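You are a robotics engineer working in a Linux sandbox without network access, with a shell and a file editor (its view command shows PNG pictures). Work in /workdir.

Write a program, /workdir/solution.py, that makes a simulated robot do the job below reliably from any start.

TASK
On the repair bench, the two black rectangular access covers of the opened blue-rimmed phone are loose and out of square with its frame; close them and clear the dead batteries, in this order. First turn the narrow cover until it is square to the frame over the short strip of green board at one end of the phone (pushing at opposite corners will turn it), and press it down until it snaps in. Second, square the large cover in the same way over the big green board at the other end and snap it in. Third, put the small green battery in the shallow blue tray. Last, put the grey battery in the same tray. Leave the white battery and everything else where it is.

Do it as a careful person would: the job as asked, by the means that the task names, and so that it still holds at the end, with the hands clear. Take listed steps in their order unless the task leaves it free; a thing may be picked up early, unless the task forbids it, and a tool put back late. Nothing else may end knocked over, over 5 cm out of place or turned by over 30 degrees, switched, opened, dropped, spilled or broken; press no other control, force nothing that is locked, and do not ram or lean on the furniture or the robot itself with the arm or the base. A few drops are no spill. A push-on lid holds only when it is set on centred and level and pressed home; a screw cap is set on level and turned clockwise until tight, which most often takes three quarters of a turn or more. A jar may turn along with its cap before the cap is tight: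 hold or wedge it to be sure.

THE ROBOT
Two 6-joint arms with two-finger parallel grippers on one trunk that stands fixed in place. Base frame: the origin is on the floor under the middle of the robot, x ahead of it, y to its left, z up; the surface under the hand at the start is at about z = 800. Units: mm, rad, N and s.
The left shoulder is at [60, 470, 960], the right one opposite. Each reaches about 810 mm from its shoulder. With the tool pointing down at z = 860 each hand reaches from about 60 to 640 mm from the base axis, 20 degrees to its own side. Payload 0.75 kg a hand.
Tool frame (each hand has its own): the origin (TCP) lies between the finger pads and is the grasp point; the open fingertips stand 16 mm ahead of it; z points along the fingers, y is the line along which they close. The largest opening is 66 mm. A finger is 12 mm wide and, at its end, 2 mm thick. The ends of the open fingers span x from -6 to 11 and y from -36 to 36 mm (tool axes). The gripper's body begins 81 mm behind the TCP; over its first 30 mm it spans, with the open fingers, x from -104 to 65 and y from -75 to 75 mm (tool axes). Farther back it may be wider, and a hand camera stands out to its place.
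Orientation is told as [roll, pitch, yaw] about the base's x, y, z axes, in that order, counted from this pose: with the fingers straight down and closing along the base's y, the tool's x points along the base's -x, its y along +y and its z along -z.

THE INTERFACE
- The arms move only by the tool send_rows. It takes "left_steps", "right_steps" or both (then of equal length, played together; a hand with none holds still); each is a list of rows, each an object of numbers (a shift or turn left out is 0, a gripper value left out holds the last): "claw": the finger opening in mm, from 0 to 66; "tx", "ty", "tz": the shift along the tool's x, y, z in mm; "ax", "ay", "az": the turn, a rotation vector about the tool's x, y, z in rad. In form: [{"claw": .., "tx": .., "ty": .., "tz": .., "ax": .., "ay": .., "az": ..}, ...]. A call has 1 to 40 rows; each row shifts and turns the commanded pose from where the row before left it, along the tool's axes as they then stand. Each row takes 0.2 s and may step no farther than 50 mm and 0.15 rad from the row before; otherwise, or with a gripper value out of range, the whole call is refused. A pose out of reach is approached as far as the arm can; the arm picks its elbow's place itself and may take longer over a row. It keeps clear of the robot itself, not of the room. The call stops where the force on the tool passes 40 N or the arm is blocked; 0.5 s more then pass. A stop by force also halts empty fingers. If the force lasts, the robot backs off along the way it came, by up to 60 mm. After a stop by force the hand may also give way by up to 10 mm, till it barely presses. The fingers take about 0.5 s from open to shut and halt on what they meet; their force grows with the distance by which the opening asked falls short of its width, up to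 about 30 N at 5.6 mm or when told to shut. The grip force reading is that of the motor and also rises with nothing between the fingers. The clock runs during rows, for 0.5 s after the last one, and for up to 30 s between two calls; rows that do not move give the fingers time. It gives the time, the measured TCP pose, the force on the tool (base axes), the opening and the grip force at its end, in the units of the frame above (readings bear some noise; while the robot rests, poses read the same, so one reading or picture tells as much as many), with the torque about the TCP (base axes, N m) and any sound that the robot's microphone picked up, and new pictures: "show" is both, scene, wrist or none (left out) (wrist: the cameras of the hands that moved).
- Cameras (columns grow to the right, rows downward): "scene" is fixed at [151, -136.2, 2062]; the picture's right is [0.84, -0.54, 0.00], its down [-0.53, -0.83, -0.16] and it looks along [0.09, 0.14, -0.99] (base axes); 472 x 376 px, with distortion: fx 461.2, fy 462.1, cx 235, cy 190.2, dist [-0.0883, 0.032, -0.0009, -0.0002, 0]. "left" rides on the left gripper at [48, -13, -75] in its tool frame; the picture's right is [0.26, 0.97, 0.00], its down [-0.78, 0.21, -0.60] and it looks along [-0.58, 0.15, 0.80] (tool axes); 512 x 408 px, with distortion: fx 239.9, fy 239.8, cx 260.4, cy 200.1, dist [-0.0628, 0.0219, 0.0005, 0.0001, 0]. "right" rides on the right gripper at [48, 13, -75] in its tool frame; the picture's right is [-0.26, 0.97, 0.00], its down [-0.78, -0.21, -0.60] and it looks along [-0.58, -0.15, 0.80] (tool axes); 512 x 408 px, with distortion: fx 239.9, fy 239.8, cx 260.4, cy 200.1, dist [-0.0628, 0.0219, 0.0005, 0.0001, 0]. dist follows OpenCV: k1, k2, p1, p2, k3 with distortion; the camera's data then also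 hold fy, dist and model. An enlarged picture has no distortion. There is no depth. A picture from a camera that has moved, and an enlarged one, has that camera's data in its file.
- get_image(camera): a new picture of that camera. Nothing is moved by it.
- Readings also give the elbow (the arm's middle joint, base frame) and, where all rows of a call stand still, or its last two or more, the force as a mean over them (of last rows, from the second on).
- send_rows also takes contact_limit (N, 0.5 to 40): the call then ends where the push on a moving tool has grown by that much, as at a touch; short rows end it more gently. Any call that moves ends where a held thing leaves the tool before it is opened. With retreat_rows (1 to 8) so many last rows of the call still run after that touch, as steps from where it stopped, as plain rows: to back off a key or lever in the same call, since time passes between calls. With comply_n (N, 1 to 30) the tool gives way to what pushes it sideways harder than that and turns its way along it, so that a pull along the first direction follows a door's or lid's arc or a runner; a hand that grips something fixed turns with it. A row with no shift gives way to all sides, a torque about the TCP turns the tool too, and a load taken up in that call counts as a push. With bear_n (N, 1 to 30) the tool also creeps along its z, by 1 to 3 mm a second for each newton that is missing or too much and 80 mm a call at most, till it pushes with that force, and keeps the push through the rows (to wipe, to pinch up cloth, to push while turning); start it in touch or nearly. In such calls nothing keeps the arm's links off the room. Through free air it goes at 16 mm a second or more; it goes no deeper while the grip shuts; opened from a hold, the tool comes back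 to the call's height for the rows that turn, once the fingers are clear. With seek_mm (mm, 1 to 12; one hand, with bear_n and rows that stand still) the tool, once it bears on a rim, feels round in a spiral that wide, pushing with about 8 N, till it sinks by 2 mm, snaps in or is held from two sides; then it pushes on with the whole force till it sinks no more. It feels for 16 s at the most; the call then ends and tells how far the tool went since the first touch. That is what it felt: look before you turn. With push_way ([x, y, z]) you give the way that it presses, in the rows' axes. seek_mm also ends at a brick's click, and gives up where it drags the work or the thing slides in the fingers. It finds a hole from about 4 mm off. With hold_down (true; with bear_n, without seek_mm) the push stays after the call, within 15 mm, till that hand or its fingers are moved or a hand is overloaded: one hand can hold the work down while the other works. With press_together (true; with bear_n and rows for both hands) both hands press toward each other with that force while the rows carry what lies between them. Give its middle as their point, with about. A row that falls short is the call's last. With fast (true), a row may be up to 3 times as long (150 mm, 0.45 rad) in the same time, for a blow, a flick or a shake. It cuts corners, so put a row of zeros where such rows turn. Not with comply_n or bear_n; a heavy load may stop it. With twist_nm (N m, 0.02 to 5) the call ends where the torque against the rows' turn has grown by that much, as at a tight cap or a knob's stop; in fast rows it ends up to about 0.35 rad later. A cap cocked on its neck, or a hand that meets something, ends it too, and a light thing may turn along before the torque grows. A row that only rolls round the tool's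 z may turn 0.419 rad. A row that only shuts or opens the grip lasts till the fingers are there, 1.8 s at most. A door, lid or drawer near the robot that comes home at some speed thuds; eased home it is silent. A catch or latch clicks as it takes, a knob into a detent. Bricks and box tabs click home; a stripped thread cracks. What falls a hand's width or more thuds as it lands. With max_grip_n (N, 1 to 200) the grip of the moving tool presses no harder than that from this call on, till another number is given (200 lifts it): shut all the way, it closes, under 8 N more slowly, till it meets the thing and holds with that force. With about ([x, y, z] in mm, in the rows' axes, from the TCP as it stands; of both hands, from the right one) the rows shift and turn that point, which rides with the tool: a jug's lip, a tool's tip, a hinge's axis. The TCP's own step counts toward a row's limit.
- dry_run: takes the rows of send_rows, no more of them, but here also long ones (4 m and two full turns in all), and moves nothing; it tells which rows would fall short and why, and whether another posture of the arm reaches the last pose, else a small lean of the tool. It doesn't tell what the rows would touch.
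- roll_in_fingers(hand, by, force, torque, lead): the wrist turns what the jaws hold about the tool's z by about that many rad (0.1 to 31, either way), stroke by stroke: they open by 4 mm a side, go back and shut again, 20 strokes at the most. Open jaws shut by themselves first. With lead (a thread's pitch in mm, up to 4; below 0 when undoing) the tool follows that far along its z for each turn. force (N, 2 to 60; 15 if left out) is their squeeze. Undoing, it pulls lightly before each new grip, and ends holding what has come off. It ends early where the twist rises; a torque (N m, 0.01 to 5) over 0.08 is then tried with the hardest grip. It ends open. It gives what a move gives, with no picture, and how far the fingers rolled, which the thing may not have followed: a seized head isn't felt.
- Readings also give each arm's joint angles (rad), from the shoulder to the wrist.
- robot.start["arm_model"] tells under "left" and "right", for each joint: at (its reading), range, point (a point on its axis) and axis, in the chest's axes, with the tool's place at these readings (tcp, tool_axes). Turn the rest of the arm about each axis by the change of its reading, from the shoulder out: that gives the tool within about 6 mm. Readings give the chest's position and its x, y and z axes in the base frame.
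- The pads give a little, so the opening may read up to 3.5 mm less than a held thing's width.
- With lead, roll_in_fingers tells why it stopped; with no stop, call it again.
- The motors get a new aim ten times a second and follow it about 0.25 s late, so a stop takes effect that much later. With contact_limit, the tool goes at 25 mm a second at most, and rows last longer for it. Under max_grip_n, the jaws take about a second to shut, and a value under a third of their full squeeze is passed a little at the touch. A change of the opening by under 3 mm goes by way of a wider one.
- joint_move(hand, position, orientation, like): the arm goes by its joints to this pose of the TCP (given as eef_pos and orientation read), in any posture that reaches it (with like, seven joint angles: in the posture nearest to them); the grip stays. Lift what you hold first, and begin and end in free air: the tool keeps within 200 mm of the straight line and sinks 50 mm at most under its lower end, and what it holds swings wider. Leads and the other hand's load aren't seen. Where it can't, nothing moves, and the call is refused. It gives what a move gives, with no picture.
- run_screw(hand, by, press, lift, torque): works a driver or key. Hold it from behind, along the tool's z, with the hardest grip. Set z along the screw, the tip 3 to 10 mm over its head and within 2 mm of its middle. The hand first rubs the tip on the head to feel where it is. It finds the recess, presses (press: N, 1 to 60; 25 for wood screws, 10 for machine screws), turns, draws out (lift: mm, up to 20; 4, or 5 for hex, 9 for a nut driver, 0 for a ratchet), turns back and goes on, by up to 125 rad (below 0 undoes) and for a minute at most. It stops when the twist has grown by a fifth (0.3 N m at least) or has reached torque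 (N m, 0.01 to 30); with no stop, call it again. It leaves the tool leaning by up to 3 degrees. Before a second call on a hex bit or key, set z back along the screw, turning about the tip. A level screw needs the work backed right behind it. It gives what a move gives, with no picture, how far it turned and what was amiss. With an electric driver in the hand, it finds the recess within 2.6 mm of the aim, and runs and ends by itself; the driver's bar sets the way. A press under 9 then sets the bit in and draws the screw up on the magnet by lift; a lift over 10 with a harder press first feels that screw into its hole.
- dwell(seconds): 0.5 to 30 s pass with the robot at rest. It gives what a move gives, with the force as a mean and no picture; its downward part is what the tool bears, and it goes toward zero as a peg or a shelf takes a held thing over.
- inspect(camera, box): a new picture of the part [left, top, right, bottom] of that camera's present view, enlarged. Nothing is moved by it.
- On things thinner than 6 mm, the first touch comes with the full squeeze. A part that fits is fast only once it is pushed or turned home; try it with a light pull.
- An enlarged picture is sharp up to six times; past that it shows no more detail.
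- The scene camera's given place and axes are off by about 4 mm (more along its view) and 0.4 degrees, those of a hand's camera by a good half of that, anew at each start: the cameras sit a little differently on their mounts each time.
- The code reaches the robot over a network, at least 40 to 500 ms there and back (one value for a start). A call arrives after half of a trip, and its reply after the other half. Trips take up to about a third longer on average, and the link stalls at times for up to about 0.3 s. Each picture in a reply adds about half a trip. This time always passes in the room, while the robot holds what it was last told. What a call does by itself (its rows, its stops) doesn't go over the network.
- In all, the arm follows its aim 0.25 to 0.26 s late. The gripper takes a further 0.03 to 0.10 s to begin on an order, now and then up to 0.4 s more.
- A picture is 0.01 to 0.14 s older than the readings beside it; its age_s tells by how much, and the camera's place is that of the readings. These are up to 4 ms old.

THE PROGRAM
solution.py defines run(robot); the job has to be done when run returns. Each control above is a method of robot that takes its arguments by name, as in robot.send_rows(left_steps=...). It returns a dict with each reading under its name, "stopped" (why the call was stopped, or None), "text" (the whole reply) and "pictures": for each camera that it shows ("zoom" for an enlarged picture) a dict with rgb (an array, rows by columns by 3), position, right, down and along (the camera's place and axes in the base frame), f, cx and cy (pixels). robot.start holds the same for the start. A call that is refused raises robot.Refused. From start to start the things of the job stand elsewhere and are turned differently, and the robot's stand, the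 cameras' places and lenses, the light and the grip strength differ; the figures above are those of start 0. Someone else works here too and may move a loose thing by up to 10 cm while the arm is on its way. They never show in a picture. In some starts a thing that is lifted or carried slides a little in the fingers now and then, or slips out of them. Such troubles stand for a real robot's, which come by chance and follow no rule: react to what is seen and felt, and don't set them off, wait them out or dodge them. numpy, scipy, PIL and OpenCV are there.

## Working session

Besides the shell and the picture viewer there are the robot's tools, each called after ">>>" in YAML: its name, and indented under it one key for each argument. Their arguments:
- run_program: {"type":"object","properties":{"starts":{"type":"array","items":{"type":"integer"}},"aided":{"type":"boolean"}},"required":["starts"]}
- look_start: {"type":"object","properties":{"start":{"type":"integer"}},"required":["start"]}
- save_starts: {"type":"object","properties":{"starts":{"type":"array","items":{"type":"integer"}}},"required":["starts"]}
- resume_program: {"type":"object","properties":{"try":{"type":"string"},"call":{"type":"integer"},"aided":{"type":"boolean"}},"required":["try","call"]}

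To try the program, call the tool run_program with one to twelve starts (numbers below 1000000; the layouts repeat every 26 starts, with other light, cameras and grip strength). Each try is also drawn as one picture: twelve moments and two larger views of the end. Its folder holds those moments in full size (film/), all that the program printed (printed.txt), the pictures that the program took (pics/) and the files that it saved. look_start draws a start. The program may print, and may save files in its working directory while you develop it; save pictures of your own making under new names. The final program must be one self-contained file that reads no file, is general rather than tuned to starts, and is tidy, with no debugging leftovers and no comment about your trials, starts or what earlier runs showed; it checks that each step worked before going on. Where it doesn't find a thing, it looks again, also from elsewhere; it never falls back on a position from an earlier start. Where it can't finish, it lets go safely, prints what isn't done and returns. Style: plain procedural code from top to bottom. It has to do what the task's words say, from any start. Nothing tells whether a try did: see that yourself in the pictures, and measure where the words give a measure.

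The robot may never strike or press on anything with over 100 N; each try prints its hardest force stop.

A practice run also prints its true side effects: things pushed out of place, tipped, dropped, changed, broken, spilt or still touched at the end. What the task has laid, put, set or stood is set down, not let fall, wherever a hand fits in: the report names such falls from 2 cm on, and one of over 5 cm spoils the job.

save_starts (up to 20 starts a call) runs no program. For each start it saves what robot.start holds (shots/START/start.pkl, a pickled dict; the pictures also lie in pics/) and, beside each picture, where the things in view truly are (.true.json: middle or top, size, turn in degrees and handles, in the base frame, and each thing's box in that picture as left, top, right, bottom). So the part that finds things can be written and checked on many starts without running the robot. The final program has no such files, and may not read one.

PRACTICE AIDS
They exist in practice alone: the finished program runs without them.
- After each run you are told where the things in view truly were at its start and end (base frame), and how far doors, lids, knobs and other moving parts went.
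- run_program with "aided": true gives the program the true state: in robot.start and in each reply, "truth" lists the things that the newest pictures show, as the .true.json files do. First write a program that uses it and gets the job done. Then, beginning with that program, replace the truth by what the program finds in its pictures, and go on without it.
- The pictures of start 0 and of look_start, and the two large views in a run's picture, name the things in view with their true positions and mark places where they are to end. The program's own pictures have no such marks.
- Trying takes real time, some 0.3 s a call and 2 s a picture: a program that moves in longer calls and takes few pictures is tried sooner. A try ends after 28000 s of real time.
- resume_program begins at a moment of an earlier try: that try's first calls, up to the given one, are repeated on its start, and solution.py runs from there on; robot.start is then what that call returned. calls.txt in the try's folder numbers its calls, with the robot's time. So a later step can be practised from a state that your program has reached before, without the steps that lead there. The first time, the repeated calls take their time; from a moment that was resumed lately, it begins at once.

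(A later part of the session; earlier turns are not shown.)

```bash
cd /workdir; ls; wc -l src/*.py; dev/sum 386; E='s/x/x/' W=200 dev/lg 386 | tail -150
```

```text
__pycache__
dev
pics
runs
shots
solution.py
src
src_old2
src_old3
src_old4
start0
    7 src/10_head.py
  326 src/20_motion.py
   49 src/30_camera.py
   77 src/35_edges.py
   79 src/40_things.py
   98 src/45_fit.py
  225 src/50_look.py
  173 src/60_handle.py
  145 src/70_job.py
 1179 total
--- 386
survey 3 (any phone 0.76/1/0.10) (any tray 1.00/1/0.04) (any green 1.00/1/0.04) (any grey 1.00/1/0.05) [([426.4, -108.5, -61.3]), ([399.5, 132.3, -102.1]), ([415.2, 223.9
FOOL phone before large [-69 2 0]
 42 r z853.7 (any phone 0.79/0.71/0.25) phone - rel [17.5 8.7 3.4 0 0 65.5] base [354.8 -104.3 -62.9] err [-0.7 -0.2 -1.4] NOT SEEN
!! SETBACK 42 lost sight of the large cover
 move off 43 [-3.3 -3.2 -5.6] z860
 44 r z854.4 (any phone 0.77/0.68/0.25) phone - rel [17.5 8.7 3.4 0 0 65.5] base [354.8 -104.3 -62.9] err [-0.8 -0.2 -1.4] NOT SEEN
 46 r z930.0 (any phone 0.80/0.76/0.25) phone - rel [17.5 8.7 3.4 0 0 65.5] base [354.8 -104.3 -62.9] err [-0.8 -0.2 -1.4] NOT SEEN
survey 48 (any phone 0.78/1/0.10) (any tray 1.00/1/0.04) (any green 1.00/1/0.03) (any grey 1.00/1/0.04) [([424.8, -108.9, -61.3]), ([399.5, 132.3, -102.1]), ([415.2, 223.
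 press 12 92
 press 20 93
 move off 95 [6.5 -5.9 0.6] z824
!! SETBACK 97 the large cover has not snapped in
 push home 103
 press 12 116
 press 20 117
!! SETBACK 118 the right hand row 6 (right hand): the force on the tool passed its limit at 40 N (the readings are from after the stop)
 move off 119 [1.7 1.6 9.6] z824
 move off 120 [1.4 1.1 9.5] z860
 width 0.0 58.0
!! SETBACK 135 the large cover is not in the fingers
 press 12 147
 press 20 148
 move off 150 [6.4 -6.8 -1.7] z824
!! SETBACK 152 the large cover has not snapped in
 push home 158
 press 12 170
 press 20 171
 move off 173 [5.2 -5.9 -1.4] z824
!! SETBACK 175 the large cover has not snapped in
 width 0.0 58.0
!! SETBACK 187 the large cover is not in the fingers
 press 12 199
 press 20 200
 move off 202 [6.9 -7.2 -0.4] z824
!! SETBACK 204 the large cover has not snapped in
moves [0.1 0.2 -0.1] [1.9 1.9 2.1]
END calls 205 t 458.4 cpu 60
1 6 2 1 4 2 6 6 1 1 2 1 1 1 5 1 1 1 4 1 
tips right [4.9 -1.7 15.8]
tips left [3.7 0.6 16.7]
== narrow cover 0 t 0
survey 3 (any phone 0.76/1/0.10) (any tray 1.00/1/0.04) (any green 1.00/1/0.04) (any grey 1.00/1/0.05) [([426.4, -108.5, -61.3]), ([399.5, 132.3, -102.1]), ([415.2, 223.9, 7.1]), ([508.1, 94.4, 3.5])]
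 5 r z859.0 (any phone 0.79/0.86/0.06) phone 0.79/0.86/0.06 narro 0.99/1/0.00 large 0.96/1/0.00 rel [0.9 17.1 0 -34.3] base [428.7 -106.9 -61.6] err [-0.6 -0.1 -1.8] 
plan right [0 0 180] [-66 0] [481 463]
 7 r z849.9 phone 1.00/0.77/0.10 narro 1.00/1/0.00 rel [1 17.2 0 -34.6] base [427.4 -108.4 -62.2] err [-0.7 -0.2 -1.4] 
 9 r z818.8 phone 0.93/0.69/0.11 narro 0.97/1/0.00 rel [1.1 17.1 0 -34.8] base [428.4 -109.7 -62.5] err [-0.7 -0.2 -1.4] 
 arrive x1 b [0.1 -0.2 0.2] [-0.5 0.6 -0.6] z804.1
 15 r H z823.0 phone 0.96/0.45/0.11 narro 0.98/0.89/0.00 rel [0.5 0.2 20 -0.2 0.2 0 ] base [427.6 -109.4 -62.5] err [-0.9 -0.4 -1.1] 
 arrive x6 b [0 0.4 0.2] [0.3 0.9 0.8] z809.8
 22 r H z810.7 phone 0.91/0.42/0.10 narro 0.96/0.90/0.00 rel [-1.5 0.9 7.7 -0.1 -0.3 0.1] base [427.9 -110.1 -62.5] err [-0.7 -0.5 -1.1] 
 arrive x2 b [0.3 0.6 0.3] [-0.3 0.3 -0.2] z809.8
 25 r H z809.6 phone 0.89/0.38/0.10 narro 0.96/0.91/0.00 rel [-0.2 0 6.7 -0.2 -0.1 -0.1] base [428.1 -110 -62.5] err [-0.7 -0.5 -1.1] 
 30 r z849.6 phone 0.99/0.62/0.09 narro 1.00/1/0.00 rel [-0 -0.1 0 -0.2] base [427 -108.1 -62.3] err [-0.6 -0.4 -1.1] 
 32 r z818.7 phone 0.95/0.56/0.10 narro 0.96/1/0.00 rel [0 0 0 -0.4] base [427.8 -109.5 -62.5] err [-0.7 -0.5 -1.1] 
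 arrive x1 b [0.2 0.6 0.2] [0.5 0 0.4] z807.8
 press 6 34
 HEARD 35 snap
 38 r z861.0 phone 1.00/0.64/0.10 narro 1.00/1/0.00 rel [0.5 -0.3 0 -0.1] base [426.6 -107.7 -62.2] err [-0.5 -0.4 -1.2] 
== large cover 38 t 78.2
 40 r z859.0 phone 0.99/0.31/0.08 large 0.76/1/0.00 rel [17.5 8.7 3.4 0 0 65.5] base [423.8 -106.2 -61.3] err [-0.8 -0.2 -1.4] 
plan right [0 0 0] [47.2 0 ] [576 567]
FOOL phone before large [-69 2 0]
 42 r z853.7 (any phone 0.79/0.71/0.25) phone - rel [17.5 8.7 3.4 0 0 65.5] base [354.8 -104.3 -62.9] err [-0.7 -0.2 -1.4] NOT SEEN
!! SETBACK 42 lost sight of the large cover
== large cover 42 t 88.4
 move off 43 [-3.3 -3.2 -5.6] z860
 44 r z854.4 (any phone 0.77/0.68/0.25) phone - rel [17.5 8.7 3.4 0 0 65.5] base [354.8 -104.3 -62.9] err [-0.8 -0.2 -1.4] NOT SEEN
 46 r z930.0 (any phone 0.80/0.76/0.25) phone - rel [17.5 8.7 3.4 0 0 65.5] base [354.8 -104.3 -62.9] err [-0.8 -0.2 -1.4] NOT SEEN
survey 48 (any phone 0.78/1/0.10) (any tray 1.00/1/0.04) (any green 1.00/1/0.03) (any grey 1.00/1/0.04) [([424.8, -108.9, -61.3]), ([399.5, 132.3, -102.1]), ([415.2, 223.9, 7.1]), ([508.1, 94.4, 3.5])
 50 r z858.4 phone 0.82/0.85/0.05 narro 1.00/0.76/0.00 large 0.96/1/0.00 rel [17.6 9.2 3.4 0 0 65 ] base [427.2 -106.6 -61.6] err [-0.7 -0.3 -1.6] 
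plan right [0 0 0] [47.2 0 ] [579 569]
 52 r z852.3 phone 1.00/0.28/0.12 large 0.81/1/0.00 rel [17.5 9 3.4 0 0 65.9] base [424.2 -106.8 -61.2] err [-0.5 -0.2 -1.8] 
 54 r z822.0 phone 0.95/0.24/0.10 large 0.69/1/0.00 rel [17.7 8.6 3.4 0 0 65.6] base [424.8 -107.9 -61.4] err [-0.5 -0.2 -1.9] 
 arrive x4 b [0.6 0.1 1.8] [-0.6 0.5 -0.2] z808.0
 63 r H z823.0 phone 0.98/0.33/0.25 large 0.72/1/0.00 rel [0.2 0.3 19.1 -0.5 0 -0.3] base [423.8 -106.3 -61.4] err [0.5 -0.6 -1.7] 
 arrive x2 b [0.6 0.1 1.3] [-0.2 0.2 0.6] z809.8
 66 r H z811.0 phone 1.00/0.35/0.25 large 0.74/1/0.00 rel [-1 0.8 7.1 -0.4 -0.4 0.3] base [423.5 -107.4 -61.5] err [1.1 -0.9 -1.8] 
 arrive x6 b [0.1 -0.6 0.6] [0.6 0.8 0.1] z809.8
 73 r H z807.6 phone 1.00/0.41/0.25 large 0.66/1/0.00 rel [0.3 -0.4 3.7 -0.4 -2 -0.2] base [424.4 -106.2 -61.3] err [-1.2 -2.8 -2.4] 
 arrive x6 b [0.1 -0.2 1.4] [1.1 -0.9 0.6] z809.8
 80 r H z810.6 phone 1.00/0.36/0.25 large 0.71/1/0.00 rel [1.6 -0.3 6.7 -0.3 0.2 -0.2] base [424.5 -106.2 -61.3] err [-1.5 -2.8 -2.3] 
 arrive x1 b [0.2 -0.3 1.6] [-0 0.2 -0.7] z809.8
 82 r H z809.1 phone 1.00/0.41/0.25 large 0.74/1/0.00 rel [0.3 -0.2 5.1 0 0.1 -0.1] base [424.6 -106.1 -61.3] err [-1.6 -2.9 -2.4] 
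 87 r z849.7 phone 1.00/0.63/0.08 large 0.97/1/0.00 rel [0.1 -0.2 0 0.1] base [424.6 -106 -61 ] err [-1.4 -2.9 -2.4] 
 89 r z817.9 phone 1.00/0.62/0.08 large 0.89/1/0.00 rel [0.2 -0.2 0 0.1] base [424.3 -106 -61.2] err [-1.6 -2.9 -2.2] 
 arrive x1 b [0.1 -0.3 1.6] [0.1 0.2 0 ] z807.8
 press 6 91
 press 12 92
 press 20 93
 move off 95 [6.5 -5.9 0.6] z824
 97 r z859.3 phone 1.00/0.56/0.09 large 0.95/1/0.00 rel [-0.4 -0.1 0 0 ] base [427 -109.5 -62.1] err [-1.2 -2.9 -2.3] 
!! SETBACK 97 the large cover has not snapped in
== large cover 97 t 206.9
 99 r z859.2 phone 0.97/0.50/0.08 large 0.98/1/0.00 rel [0.4 -0.2 0 0 ] base [431.3 -111.9 -61.9] err [-1.1 -2.8 -2.3] 
plan right [0 0 0] [47.2 0 ] [564 565]
 101 r z849.2 phone 1.00/0.66/0.08 large 0.98/1/0.00 rel [-0.4 -0.1 0 0.1] base [427.5 -109.2 -62.2] err [-1.7 -2.8 -2.2] 
 103 r z819.5 phone 1.00/0.62/0.07 large 0.94/1/0.00 rel [-0.5 0 0 0.1] base [427.3 -109.5 -62.4] err [-1.6 -2.9 -2.1] 
 push home 103
 arrive x2 b [0.3 -0.2 1.3] [-0.4 0.2 -0.1] z805.2
 111 r z849.1 phone 1.00/0.64/0.08 large 0.98/1/0.00 rel [-0.4 -0.1 0 0.1] base [429.2 -107.9 -62.2] err [-1.6 -2.9 -2.2] 
 113 r z818.1 phone 1.00/0.64/0.07 large 0.92/1/0.00 rel [-0.5 0 0 0.1] base [429.4 -108 -62.4] err [-1.8 -2.9 -2.2] 
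 arrive x1 b [0.7 0.1 1.7] [-1.1 -0.8 -1.3] z807.8
 press 6 115
 press 12 116
 press 20 117
!! SETBACK 118 the right hand row 6 (right hand): the force on the tool passed its limit at 40 N (the readings are from after the stop)
 move off 119 [1.7 1.6 9.6] z824
 move off 120 [1.4 1.1 9.5] z860
 recover 120
 arrive x1 b [0.7 0.1 1.7] [0.8 0.6 9.4] z869.5
 arrive x1 b [0.4 0.3 1.4] [0.8 -0.9 1 ] z878.9
== large cover 122 t 261.8
 124 r z858.7 phone 0.99/0.53/0.09 large 0.99/1/0.00 rel [0.4 -0.2 0 0.1] base [434.4 -110 -61.9] err [-1.2 -2.8 -2.2] 
plan right [0 0 0] [47.2 0 ] [568 568]
 126 r z853.0 phone 1.00/0.66/0.07 large 0.98/1/0.00 rel [-0.4 -0.1 0 0.1] base [430.7 -107.2 -62 ] err [-1.8 -2.8 -2.1] 
 128 r z821.2 phone 1.00/0.64/0.07 large 0.92/1/0.00 rel [-0.5 -0.1 0 0.1] base [430.8 -107.3 -62.3] err [-1.7 -2.8 -2.2] 
 arrive x5 b [0.6 -0.6 1.6] [-0.4 -1.2 -1.2] z808.0
 width 0.0 58.0
!! SETBACK 135 the large cover is not in the fingers
== large cover 138 t 302.4
 140 r z858.8 phone 0.97/0.32/0.21 large 0.96/1/0.00 rel [0.3 0.2 0 0 ] base [409.1 -123.3 -61.6] err [-1.1 -2.8 -2.1] 
plan right [0 0 0] [47.2 0 ] [540 540]
 142 r z848.5 phone 1.00/0.60/0.08 large 0.98/1/0.00 rel [-0.4 0 0 0.1] base [405.1 -120.4 -62 ] err [-1.7 -2.7 -2.1] 
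 144 r z816.8 phone 1.00/0.63/0.07 large 0.92/1/0.00 rel [-0.5 0 0 0.1] base [405.2 -120.6 -62.3] err [-1.4 -2.8 -2.1] 
 arrive x1 b [0.5 -0.7 1.7] [0.1 0.2 -0.4] z807.8
 press 6 146
 press 12 147
 press 20 148
 move off 150 [6.4 -6.8 -1.7] z824
 152 r z858.9 phone 1.00/0.56/0.09 large 0.94/1/0.00 rel [-0.4 -0.1 0 0 ] base [408.6 -125.1 -63.2] err [-1.1 -2.8 -2.1] 
!! SETBACK 152 the large cover has not snapped in
== large cover 152 t 335.8
 154 r z858.3 phone 0.99/0.50/0.08 large 0.99/1/0.00 rel [0.4 -0.2 0 0 ] base [412.8 -127.5 -63.2] err [-1.1 -2.7 -2.1] 
plan right [0 0 0] [47.2 0 ] [540 540]
 156 r z848.6 phone 1.00/0.63/0.07 large 0.98/1/0.00 rel [-0.4 0 0 0.1] base [408.9 -124.7 -63.4] err [-1.6 -2.7 -2 ] 
 158 r z817.8 phone 1.00/0.63/0.04 large 0.92/1/0.00 rel [-0.5 0 0 0.1] base [409.1 -124.7 -63.6] err [-1.5 -2.8 -2 ] 
 push home 158
 arrive x1 b [0.6 -0.8 1.6] [-0.1 0.4 0.2] z805.2
 165 r z847.8 phone 1.00/0.68/0.07 large 0.97/1/0.00 rel [-0.4 -0.1 0 0.1] base [411.5 -123.5 -63.4] err [-1.6 -2.7 -2.1] 
 167 r z821.1 phone 1.00/0.62/0.04 large 0.93/1/0.00 rel [-0.5 0 0 0.2] base [411.6 -123.5 -63.6] err [-1.5 -2.8 -2.1] 
 arrive x1 b [0.6 -0.7 1.6] [-0.2 -0.1 0 ] z807.8
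 press 6 169
 press 12 170
 press 20 171
 move off 173 [5.2 -5.9 -1.4] z824
 175 r z860.0 phone 1.00/0.60/0.06 large 0.95/1/0.00 rel [-0.4 -0.1 0 0 ] base [413.4 -127.7 -64.7] err [-1.2 -2.7 -2.2] 
!! SETBACK 175 the large cover has not snapped in
== large cover 175 t 383.1
 177 r z858.3 phone 0.98/0.50/0.12 large 0.98/1/0.00 rel [0.3 -0.2 0 0 ] base [417.7 -130.2 -64.6] err [-1.2 -2.6 -2.2] 
plan right [0 0 0] [47.2 0 ] [542 542]
 179 r z852.1 phone 1.00/0.59/0.08 large 0.97/1/0.00 rel [-0.3 0 0 0.1] base [413.7 -127.5 -64.8] err [-1.8 -2.7 -2.1] 
 181 r z820.5 phone 1.00/0.64/0.06 large 0.93/1/0.00 rel [-0.5 -0.1 0 0.1] base [413.9 -127.7 -65 ] err [-1.7 -2.7 -2 ] 
 arrive x4 b [0.9 -0.5 2.1] [0.8 0.2 0.6] z808.0
 width 0.0 58.0
!! SETBACK 187 the large cover is not in the fingers
== large cover 190 t 421.9
 192 r z858.3 phone 0.99/0.49/0.13 large 0.98/1/0.00 rel [0.4 -0.2 0 0.1] base [416.5 -130.6 -64.6] err [-1.3 -2.6 -2 ] 
plan right [0 0 0] [47.2 0 ] [540 540]
 194 r z849.5 phone 1.00/0.60/0.07 large 0.98/1/0.00 rel [-0.4 0 0 0.1] base [412.9 -127.9 -64.8] err [-1.8 -2.7 -1.9] 
 196 r z817.7 phone 1.00/0.63/0.05 large 0.93/1/0.00 rel [-0.5 0 0 0.1] base [413.1 -127.9 -65.1] err [-1.6 -2.7 -1.9] 
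 arrive x1 b [1.1 -0.7 2 ] [-0.6 0.6 0.5] z807.8
 press 6 198
 press 12 199
 press 20 200
 move off 202 [6.9 -7.2 -0.4] z824
 204 r z860.3 phone 1.00/0.57/0.09 large 0.95/1/0.00 rel [-0.3 -0.1 0 0 ] base [415.4 -131.8 -64.9] err [-1.4 -2.7 -2 ] 
!! SETBACK 204 the large cover has not snapped in
moves [0.1 0.2 -0.1] [1.9 1.9 2.1]
END calls 205 t 458.4 cpu 60
```

```bash
cd /workdir; cat src/10_head.py src/20_motion.py src/60_handle.py
```

```text
import itertools

import cv2
import numpy as np
from numpy.linalg import inv as inverse
from scipy.spatial.transform import Rotation

# ---------------------------------------------------------------- geometry (mm, rad)

DOWN = np.diag([-1.0, 1.0, -1.0])  # tool axes with the fingers straight down


def turn(vector):
    return Rotation.from_rotvec(vector).as_matrix()


def turn_of(matrix):
    return Rotation.from_matrix(matrix).as_rotvec()


def about_z(angle):
    return turn([0.0, 0.0, angle])


def frame(place, axes=np.eye(3)):
    pose = np.eye(4)
    pose[:3, :3], pose[:3, 3] = axes, place
    return pose


def apply(pose, points):
    return np.asarray(points, float) @ pose[:3, :3].T + pose[:3, 3]


def raised(pose, height):
    return frame(pose[:3, 3] + [0, 0, height], pose[:3, :3])


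def at_height(pose, z):
    return raised(pose, z - pose[2, 3])


def yaw_of(pose):
    """The turn about z, told by the y axis: for a hand that is the line along which it closes."""
    return np.arctan2(-pose[0, 1], pose[1, 1])


def tilt_of(pose):
    return np.arccos(min(1.0, abs(pose[2, 2])))


def levelled(pose):
    return frame(pose[:3, 3], about_z(yaw_of(pose)))


def wrap(angle):
    return (angle + np.pi) % (2 * np.pi) - np.pi


def pointing_down(place, yaw, lean=0.0):
    """A pose of the fingertips; they lean about the line along which they close."""
    return frame(place, about_z(yaw) @ DOWN @ turn([0.0, lean, 0.0]))


# ---------------------------------------------------------------- arms

JOINTS = [0, 1, 3, 4, 5, 6]
FRICTION = np.array([2.8, 8.3, 7.3, 4.0, 4.4, 5.4]) / 1000  # how far each joint trails its command
SHOULDER_FRICTION, SHOULDER_SAG = 24.5e-6, 44.5e-6  # and the shoulder more, for each mm of reach
STIFFNESS = np.array([43.0, 265.0, 227.0, 10.0, 37.0, 10.0])  # N m / rad
# The fingertips' frame has the tool's axes and lies midway between the two tip edges.
TIP = frame([3.2, 0.0, 16.2])
WIDE = 66.0  # the largest opening
EASY_REACH, WORK_REACH, LONG_REACH = 570.0, 585.0, 592.0  # from the shoulder to the wrist


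def forward(arm, angles):
    """Tool pose and Jacobian at these six joint angles."""
    pose, axes, points = frame(arm["chest"]), [], []
    for axis, point, spin in zip(arm["axes"], arm["points"], turn(arm["axes"] * (angles - arm["at"])[:, None])):
        axes.append(pose[:3, :3] @ axis)
        points.append(apply(pose, point))
        pose = pose @ frame(point - spin @ point, spin)
    pose = pose @ arm["tool"]
    axes = np.array(axes)
    return pose, np.hstack([np.cross(axes, pose[:3, 3] - points), axes]).T


def tip_slopes(arm, angles):
    """How far the fingertips go in x, y and z as each joint turns."""
    pose, jacobian = forward(arm, angles)
    return jacobian[:3] + np.cross(jacobian[3:].T, pose[:3, :3] @ arm["tip"][:3, 3]).T


def lead(arm, angles, ways):
    """How far the command has to be ahead of the joints to turn them these ways (1 or -1)."""
    lever = forward(arm, angles)[1][2, 1]
    return ways * FRICTION + np.eye(6)[1] * (SHOULDER_FRICTION * ways[1] * abs(lever) + SHOULDER_SAG * lever)


def solve(arm, pose, angles):
    """Joint angles near `angles` that put the tool at `pose`, or None."""
    angles = np.array(angles, float)
    for _ in range(20):
        now, jacobian = forward(arm, angles)
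        miss = np.r_[pose[:3, 3] - now[:3, 3], turn_of(pose[:3, :3] @ now[:3, :3].T)]
        step = np.linalg.lstsq(jacobian, miss, rcond=None)[0]
        if np.abs(step).max() < 1e-5:
            return angles
        angles += step * min(1.0, 0.4 / np.abs(step).max())
    return None


def within_range(arm, angles, margin):
    return angles is not None and np.all((angles > arm["range"][:, 0] + margin) & (angles < arm["range"][:, 1] - margin))


def bearing(arm, place):
    """Distance and direction of a place from the shoulder, seen from above."""
    way = place[:2] - arm["shoulder"][:2]
    return np.linalg.norm(way), np.arctan2(way[1], way[0])


def stretch(arm, pose):
    """How far the wrist is from the shoulder with the tool at this pose."""
    return np.linalg.norm(apply(pose, arm["wrist"]) - arm["shoulder"])


def drawn_in(arm, pose, limit):
    """The tool pose moved level toward the shoulder, as far as it takes to keep the stretch under `limit`."""
    way = apply(pose, arm["wrist"]) - arm["shoulder"]
    excess = max(0.0, 1 - np.sqrt(max(limit ** 2 - way[2] ** 2, 1e4)) / np.hypot(way[0], way[1]))
    return frame(pose[:3, 3] - excess * way * [1, 1, 0], pose[:3, :3])


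def within_reach(arm, tips):
    """A pose of the fingertips, drawn in if the arm would have to stretch for it."""
    pose = reading_for(arm, tips)
    return frame(tips[:3, 3] + (drawn_in(arm, pose, EASY_REACH) - pose)[:3, 3], tips[:3, :3])


def posture(arm, tips):
    """The joint angles for a pose of the fingertips, or None if they are out of range."""
    pose = reading_for(arm, tips)
    home = frame(arm["chest"]) @ arm["tool"]
    swing = bearing(arm, apply(pose, arm["wrist"]))[1] - bearing(arm, home[:3, 3])[1]
    roll = yaw_of(pose) - yaw_of(home) - swing
    rough = [arm["at"][0] + swing * arm["axes"][0, 2], 0.6, 1.4, 0.0, 1.1, arm["at"][5] + roll * arm["axes"][5, 2]]
    angles = solve(arm, pose, rough)
    if angles is None:
        return None
    angles[5] = wrap(angles[5])
    return angles if within_range(arm, angles, 0.15) and angles[4] > 0.3 else None


def take_reading(arm, reply):
    side = arm["side"]
    axes = Rotation.from_euler("xyz", reply[side + "_orientation"]).as_matrix() @ DOWN
    arm["read"] = frame(reply[side + "_eef_pos"], axes)
    rough = np.array(reply[side + "_joint angles"])[JOINTS]
    exact = solve(arm, arm["read"], rough)
    arm["angles"] = rough if exact is None else exact
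    arm["width"] = reply[side + "_grip_width"]
    arm["snaps"] += str(reply.get("heard")).count("snap") - str(reply.get("heard")).count("pop")


def make_arm(robot, side):
    model, chest = robot.start["arm_model"][side], np.array(robot.start["chest position"])
    axes, points = np.array(model["axis"])[JOINTS], np.array(model["point"])[JOINTS]
    tool = frame(model["tcp"], turn(turn_of(np.array(model["tool_axes"]).T)))
    arm = {
        "robot": robot, "side": side, "chest": chest, "tool": tool, "points": points,
        "axes": axes / np.linalg.norm(axes, axis=1, keepdims=True),
        "at": np.array(model["at"])[JOINTS], "range": np.array(model["range"])[JOINTS],
        "shoulder": chest + points[1], "wrist": apply(inverse(tool), points[4]),
        "bias": np.zeros(3),  # what has to be added to a command to arrive exactly
        "tip": TIP, "shift": np.zeros(3), "spin": np.eye(3),  # the arm's error, at the wrist
        "seen at": np.full(6, np.inf),  # the joint angles at which that error was last measured
        "stopped": False,
        "snaps": 0,  # covers heard to snap in, less those heard to pop out
    }
    take_reading(arm, robot.start)
    arm["command"] = arm["read"]
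    sag = turn_of(arm["read"][:3, :3] @ DOWN)
    if np.linalg.norm(sag) < 0.03:  # the hand is told to point straight down, and sags from there about the shoulder
        arm["command"] = frame(arm["read"][:3, 3] - np.cross(sag * [1, 1, 0], arm["read"][:3, 3] - arm["shoulder"]), DOWN)
    arm["aim"] = solve(arm, arm["command"], arm["angles"])
    return arm


def true_pose(arm):
    """Where the fingertips are, by the readings and the arm's error as last seen."""
    wrist = arm["read"] @ frame(arm["wrist"])
    return frame(wrist[:3, 3] + arm["shift"], arm["spin"] @ wrist[:3, :3]) @ frame(-arm["wrist"]) @ arm["tip"]


def wrist_pose(arm, tips):
    return tips @ inverse(arm["tip"]) @ frame(arm["wrist"])


def reading_for(arm, tips):
    wrist = wrist_pose(arm, tips)
    return frame(wrist[:3, 3] - arm["shift"], arm["spin"].T @ wrist[:3, :3]) @ frame(-arm["wrist"])


def note_error(arm, tips):
    """Work out the arm's error from where the fingertips are seen to be."""
    wrist = wrist_pose(arm, tips)
    arm["shift"] = wrist[:3, 3] - apply(arm["read"], arm["wrist"])
    arm["spin"] = turn(turn_of(wrist[:3, :3] @ arm["read"][:3, :3].T))


def short_steps(arm, path):
    """The path of joint angles, with more of them put in wherever a step is too long for one row."""
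    steps = [arm["aim"]]
    for angles in path:
        step = inverse(forward(arm, steps[-1])[0]) @ forward(arm, angles)[0]
        count = int(max(np.linalg.norm(step[:3, 3]) / 45, np.linalg.norm(turn_of(step[:3, :3])) / 0.135)) + 1
        steps.extend(np.linspace(steps[-1], angles, count + 1)[1:])
    return steps[1:]


def send(arm, path, claw=None):
    """Command these joint angles, one row each."""
    path = short_steps(arm, path)
    for first in range(0, len(path), 40):
        rows, command = [], arm["command"]
        for angles in path[first:first + 40]:
            step = inverse(command) @ forward(arm, angles)[0]
            shift, spin = np.round(step[:3, 3], 1), np.round(turn_of(step[:3, :3]), 3)
            command = command @ frame(shift, turn(spin))
            rows.append(dict(zip(("tx", "ty", "tz", "ax", "ay", "az"), map(float, np.r_[shift, spin]))))
            if claw is not None:
                rows[-1]["claw"] = round(float(np.clip(claw, 0, WIDE)), 1)
        reply = arm["robot"].send_rows(**{arm["side"] + "_steps": rows})
        arm["command"], arm["aim"] = command, angles
        take_reading(arm, reply)
        if reply["stopped"]:
            arm["command"], arm["aim"], arm["stopped"] = arm["read"], arm["angles"], True
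            raise RuntimeError(f"the {arm['side']} hand {reply['stopped'].split(';')[0]}")


def set_fingers(arm, width):
    send(arm, [arm["aim"]] * 4, width)


def route(arm, angles, goal, speed):
    """Joint angles along a straight line to the tool pose `goal`, turning the way that the wrist allows."""
    here = forward(arm, angles)[0]
    short = wrap(yaw_of(goal) - yaw_of(here))
    limit = max(LONG_REACH, stretch(arm, here), stretch(arm, goal)) + 0.01
    for yaw in (short, short - 2 * np.pi * np.sign(short)):
        lean = turn_of((about_z(yaw) @ here[:3, :3]).T @ goal[:3, :3])
        shift = goal[:3, 3] - here[:3, 3]
        count = max(np.linalg.norm(shift) / (0.2 * speed), (abs(yaw) + np.linalg.norm(lean)) / min(0.11, 0.002 * speed))
        path = [angles]
        for share in np.linspace(0, 1, int(count) + 2)[1:]:
            axes = about_z(share * yaw) @ here[:3, :3] @ turn(share * lean)
            path.append(solve(arm, drawn_in(arm, frame(here[:3, 3] + share * shift, axes), limit), path[-1]))
            if not within_range(arm, path[-1], 0.02):
                break
        else:
            return path[1:]
    raise RuntimeError(f"the {arm['side']} hand cannot reach {goal[:3, 3].round()}")


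def move(arm, *goals, speed=40.0, claw=None):
    """Take the fingertips through these poses in straight lines, making up for the joints' friction."""
    angles, lag = arm["angles"], arm["aim"] - arm["angles"]
    path, run = [], np.zeros(6)
    for goal in goals:
        for ahead in route(arm, angles, reading_for(arm, goal), speed):
            run = np.where((ahead - angles) * run > 0, run, 0) + ahead - angles
            new_lag = np.where(np.abs(run) > 0.001, lead(arm, ahead, np.sign(run)), lag)
            if np.abs(new_lag - lag).max() > 0.012:
                path.append(angles + lag + 0.8 * (new_lag - lag))
            angles, lag = ahead, new_lag
            path.append(angles + lag)
    send(arm, path, claw)


def rise_to(arm, z, speed):
    """Lift the fingertips at least to about this height."""
    for extra in (0, 2, 5):
        now = true_pose(arm)
        if now[2, 3] < z - 2.5:
            move(arm, at_height(now, z + extra), speed=speed)


def arrive(arm, goal, sideways, height, tries=6):
    """Come down on `goal` with every joint turning, again and again until the readings are this close.

    The joints stick and slip, so a small correction is no better than a new approach. Returns the miss.
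    """
    angles = solve(arm, reading_for(arm, goal), arm["angles"])
    if not within_range(arm, angles, 0.05):
        raise RuntimeError(f"the {arm['side']} hand cannot reach {goal[:3, 3].round()}")
    slopes, jacobian, bias = tip_slopes(arm, angles), forward(arm, angles)[1], arm["bias"]
    swing = np.array([0.012, 0.0, 0.008, 0.0, 0.0, 0.025])
    swing[[1, 3, 4]] = np.linalg.solve(slopes[:, [1, 3, 4]], [0, 0, -9.0] - slopes @ swing)
    for _ in range(tries):
        end = angles + np.linalg.solve(jacobian, np.r_[bias, 0, 0, 0])
        back = end - swing + lead(arm, angles, -np.sign(swing))
        path = [arm["aim"] + (back - arm["aim"]) * share for share in (0.5, 1, 1)]
        send(arm, path + [end + lead(arm, angles, np.sign(swing)) - swing * share for share in (1, 0.8, 0.6, 0.4, 0.2, 0)])
        now = true_pose(arm)
        miss = now[:3, 3] - goal[:3, 3]
        bias = np.clip(bias - 0.3 * miss - 0.5 * (miss - np.clip(miss, -1.5, 1.5)), -6, 6)
        if np.hypot(*miss[:2]) < sideways and abs(miss[2]) < height and abs(wrap(yaw_of(now) - yaw_of(goal))) < sideways / 50:
            break
    if abs(miss[2]) < 1.5:
        arm["bias"] = bias
    return miss


def recover_command(arm):
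    """A stop leaves the robot's command unknown: work it out from where an approach in free air ends."""
    bias = arm["bias"]
    for _ in range(2):
        goal = arm["angles"]
        arrive(arm, true_pose(arm), 0.0, 0.0, tries=1)
        arm["bias"], arm["aim"] = bias, arm["aim"] + arm["angles"] - goal
        arm["command"] = forward(arm, arm["aim"])[0]
    arm["stopped"] = False


def bear_down(arm, force):
    """Press straight down with about this force (N) from where the fingertips touch."""
    goal = arm["aim"].copy()
    goal[1:3] = (arm["angles"] + lead(arm, arm["angles"], np.ones(6)))[1:3]
    goal -= force * tip_slopes(arm, arm["angles"])[2] / 1000 / STIFFNESS
    send(arm, [arm["aim"] + (goal - arm["aim"]) * share for share in (0.25, 0.5, 0.75, 1, 1, 1)])

# ---------------------------------------------------------------- handling things

LEANS = np.arange(-4, 6) * 0.12  # of the fingers: leaning brings the wrist nearer to the shoulder
CARRY_HEIGHT = 22.0  # of a carried thing over the bench: just clear of the tray's rim
HOVER = 6.2  # of the fingertips over a place while they line up with it: this keeps them off the phone's rim


def gap(thing, pose, other):
    """How far apart the thing's corners are at these two poses, seen from above."""
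    return np.linalg.norm((corners(thing, pose) - corners(thing, other))[:, :2], axis=1).max()


def settled(pose):
    """A measured pose without a tilt that is too small to be real."""
    return levelled(pose) if tilt_of(pose) < 0.06 else pose


def grip_width(thing):
    return np.abs(about_z(thing["grip"])[:, 1]) @ thing["size"]


def in_the_way(things, thing):
    """The neighbour of a thing that an open finger would come down on, if there is one."""
    out = grip_width(thing) / 2 + 4
    fingers = apply(thing["pose"] @ frame([0, 0, 0], about_z(thing["grip"])), [(x, y, 0) for x in (-6, 6) for y in (-out, out)])
    for other in things.values():
        if other is not thing and "seat" not in other and other["pose"] is not None and not is_over(thing, other):
            if np.all(np.abs(apply(inverse(other["pose"]), fingers)) < other["size"] * [0.5, 0.5, 1] + [5, 5, -1], axis=1).any():
                return other
    return None


def easiest_carry(arms, things, thing, spots):
    """The best arm, grasp (in the thing's frame) and spot (in its base's), and the arm's stretch at both ends."""
    base, plans = things[thing["base"]], []
    for arm, yaw, lean, spot in itertools.product(arms, (0, np.pi), LEANS, spots):
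        grasp = pointing_down([0, 0, 0.5 + 7.5 * abs(np.sin(lean))], thing["grip"] + yaw, lean)
        ends = [levelled(thing["pose"]) @ grasp, base["pose"] @ spot @ grasp]
        postures = [posture(arm, within_reach(arm, end)) for end in ends]
        if all(angles is not None for angles in postures):
            stretches = np.array([stretch(arm, reading_for(arm, end)) for end in ends])
            cost = 6 * abs(lean) + 0.4 * (lean < 0) + 0.3 * abs(postures[0][5] - postures[1][5]) + max(0, stretches.max() - 555) / 10
            # The camera looks a little sideways, and has to see past a held cover to the phone's end.
            cost += 1.5 * ("seat" in thing and (spot @ grasp)[1, 1] * spot[1, 3] * arm["shoulder"][1] > 0)
            plans.append((cost + 50 * (stretches.max() > WORK_REACH), arm, grasp, spot, stretches))
    if not plans:
        raise RuntimeError(f"no way to take the {thing['name']}")
    return min(plans, key=lambda plan: plan[0])[1:]


def slide(arms, things, thing, shift):
    """Slide a thing over the bench with the fingertips resting on it."""
    arm = hover(arms, thing["pose"], LOOK_HEIGHT)
    must_see(arm, things, thing)
    place = apply(thing["pose"], thing["floor"])
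    distance, outward = bearing(arm, place)
    tips = pointing_down(place, outward, -0.4 if distance + max(0, shift @ about_z(outward)[:, 0]) > 555 else 0.0)
    move(arm, raised(tips, 20), speed=80, claw=22)
    move(arm, raised(tips, -4), speed=25)
    move(arm, raised(frame(shift) @ tips, -4), speed=25)
    withdraw(arm)
    for other in things.values():
        if other["pose"] is not None and other["base"] == thing["name"] and is_over(other, thing):
            other["pose"] = frame(shift) @ other["pose"]
    thing["pose"] = frame(shift) @ thing["pose"]
    must_see(arm, things, thing)
    thing["slid"] = thing["slid"] + (apply(thing["pose"], thing["floor"]) - place) * [1, 1, 0]


def prepare(arms, things, thing, spots):
    """Find a thing and the way to carry it, first sliding it clear of a neighbour and drawing nearer what is out of reach."""
    base = things[thing["base"]]
    for _ in range(4):
        neighbour = in_the_way(things, thing)
        arm, grasp, spot, stretches = easiest_carry(arms, things, thing, spots)
        if neighbour:
            away = (thing["pose"] - neighbour["pose"])[:3, 3] * [1, 1, 0]
            slide(arms, things, thing, 25 * away / np.linalg.norm(away))
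        elif stretches.max() > WORK_REACH:
            far = thing if stretches[0] > stretches[1] and not is_over(thing, base) else base
            inward = -about_z(bearing(arm, far["pose"][:3, 3])[1])[:, 0]
            slide(arms, things, far, inward * min(45.0, stretches.max() - WORK_REACH + 16))
        else:
            clear_way(arms, arm)
            return arm, grasp, spot
        look_over(arms, things, thing)
    raise RuntimeError(f"cannot get at the {thing['name']}")


def check_still(thing, planned):
    if gap(thing, thing["pose"], planned) > 30:
        raise RuntimeError(f"the {thing['name']} has moved")


def come_over(arm, things, thing, grasp):
    """Bring the open fingers close over a thing, looking on the way; returns the fingertips' pose on it."""
    withdraw(arm)
    for height, speed in ((45, 160), (14, 50)):
        planned = thing["pose"]
        move(arm, raised(settled(planned) @ grasp, height), speed=speed, claw=WIDE)
        must_see(arm, things, thing)
        check_still(thing, planned)
    return settled(thing["pose"]) @ grasp


def check_hold(arm, thing, width):
    if abs(arm["width"] + 1 - width) > 4.5:
        raise RuntimeError(f"the {thing['name']} is not in the fingers")


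def pick_up(arm, things, thing, grasp):
    """Grip a thing by its edges and lift it; the fingers go down beside a battery till they touch what it lies on."""
    tips, width, snaps = come_over(arm, things, thing, grasp), grip_width(thing), arm["snaps"]
    deeper = 0.0 if "seat" in thing else 1.5
    set_fingers(arm, width + 8)
    miss = arrive(arm, raised(tips, -deeper), 1.2, 0.7 + 1.5 * deeper, tries=5)
    if np.hypot(*miss[:2]) > 2.5 or abs(miss[2]) > 2 + 1.5 * deeper:
        raise RuntimeError(f"the fingers did not come down around the {thing['name']}")
    thing["hand"], thing["in hand"] = arm["side"], inverse(grasp)
    set_fingers(arm, 0)
    check_hold(arm, thing, width)
    if arm["snaps"] > snaps:
        raise RuntimeError(f"the {thing['name']} snapped in as it was gripped")
    thing["in hand"] = frame([0, 0, true_pose(arm)[2, 3] - tips[2, 3]]) @ inverse(grasp)
    rise_to(arm, max(BENCH + CARRY_HEIGHT, tips[2, 3] + 10), speed=25)
    check_hold(arm, thing, width)


def release(arm, thing):
    thing["pose"], thing["hand"] = true_pose(arm) @ thing["in hand"], None
    set_fingers(arm, arm["width"] + 6)
    withdraw(arm)


def line_up(arm, things, thing, spot, tolerance):
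    """Carry the held thing to just over a spot on its base, until it is seen to be there."""
    base, width, places = things[thing["base"]], arm["width"] + 1, []
    for attempt in range(8):
        target = np.mean(places[-3:] or [base["pose"]], axis=0) @ spot
        tips = raised(target, HOVER - 0.5) @ inverse(thing["in hand"])
        tips[2, 3] = max(tips[2, 3], target[2, 3] + HOVER + 5 * abs(tips[2, 0]))
        near = attempt > 0 and gap(thing, thing["pose"], target) < 8
        if near:
            arrive(arm, tips, 0.75 * tolerance, 1.6 * tolerance)
        else:
            over = raised(tips, BENCH + CARRY_HEIGHT - target[2, 3] - HOVER)
            rise_to(arm, over[2, 3], speed=40)
            move(arm, over, speed=80)
        check_hold(arm, thing, width)
        must_see(arm, things, thing)
        places = places + [base["pose"]] if near else []
        if near and gap(base, places[0], places[-1]) > 7:
            raise RuntimeError(f"the {base['name']} has moved under the {thing['name']}")
        slack, height = tolerance * (1 + attempt / 16), true_pose(arm)[2, 3] - tips[2, 3]
        if near and gap(thing, thing["pose"], base["pose"] @ spot) < slack and -2 * slack < height < 3 * slack:
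            return


def let_go(arms, things):
    """Set down whatever is still held, right where it is, and lift the hands."""
    for arm in arms:
        for thing in things.values():
            if thing["hand"] == arm["side"]:
                now = true_pose(arm)
                if arm["width"] > 2 and now[2, 3] > BENCH + 9:
                    move(arm, at_height(now, BENCH + 7), speed=25)
                release(arm, thing)
                thing["pose"] = at_height(levelled(thing["pose"]), BENCH + 3)
        withdraw(arm)
        if arm["stopped"]:
            recover_command(arm)
```

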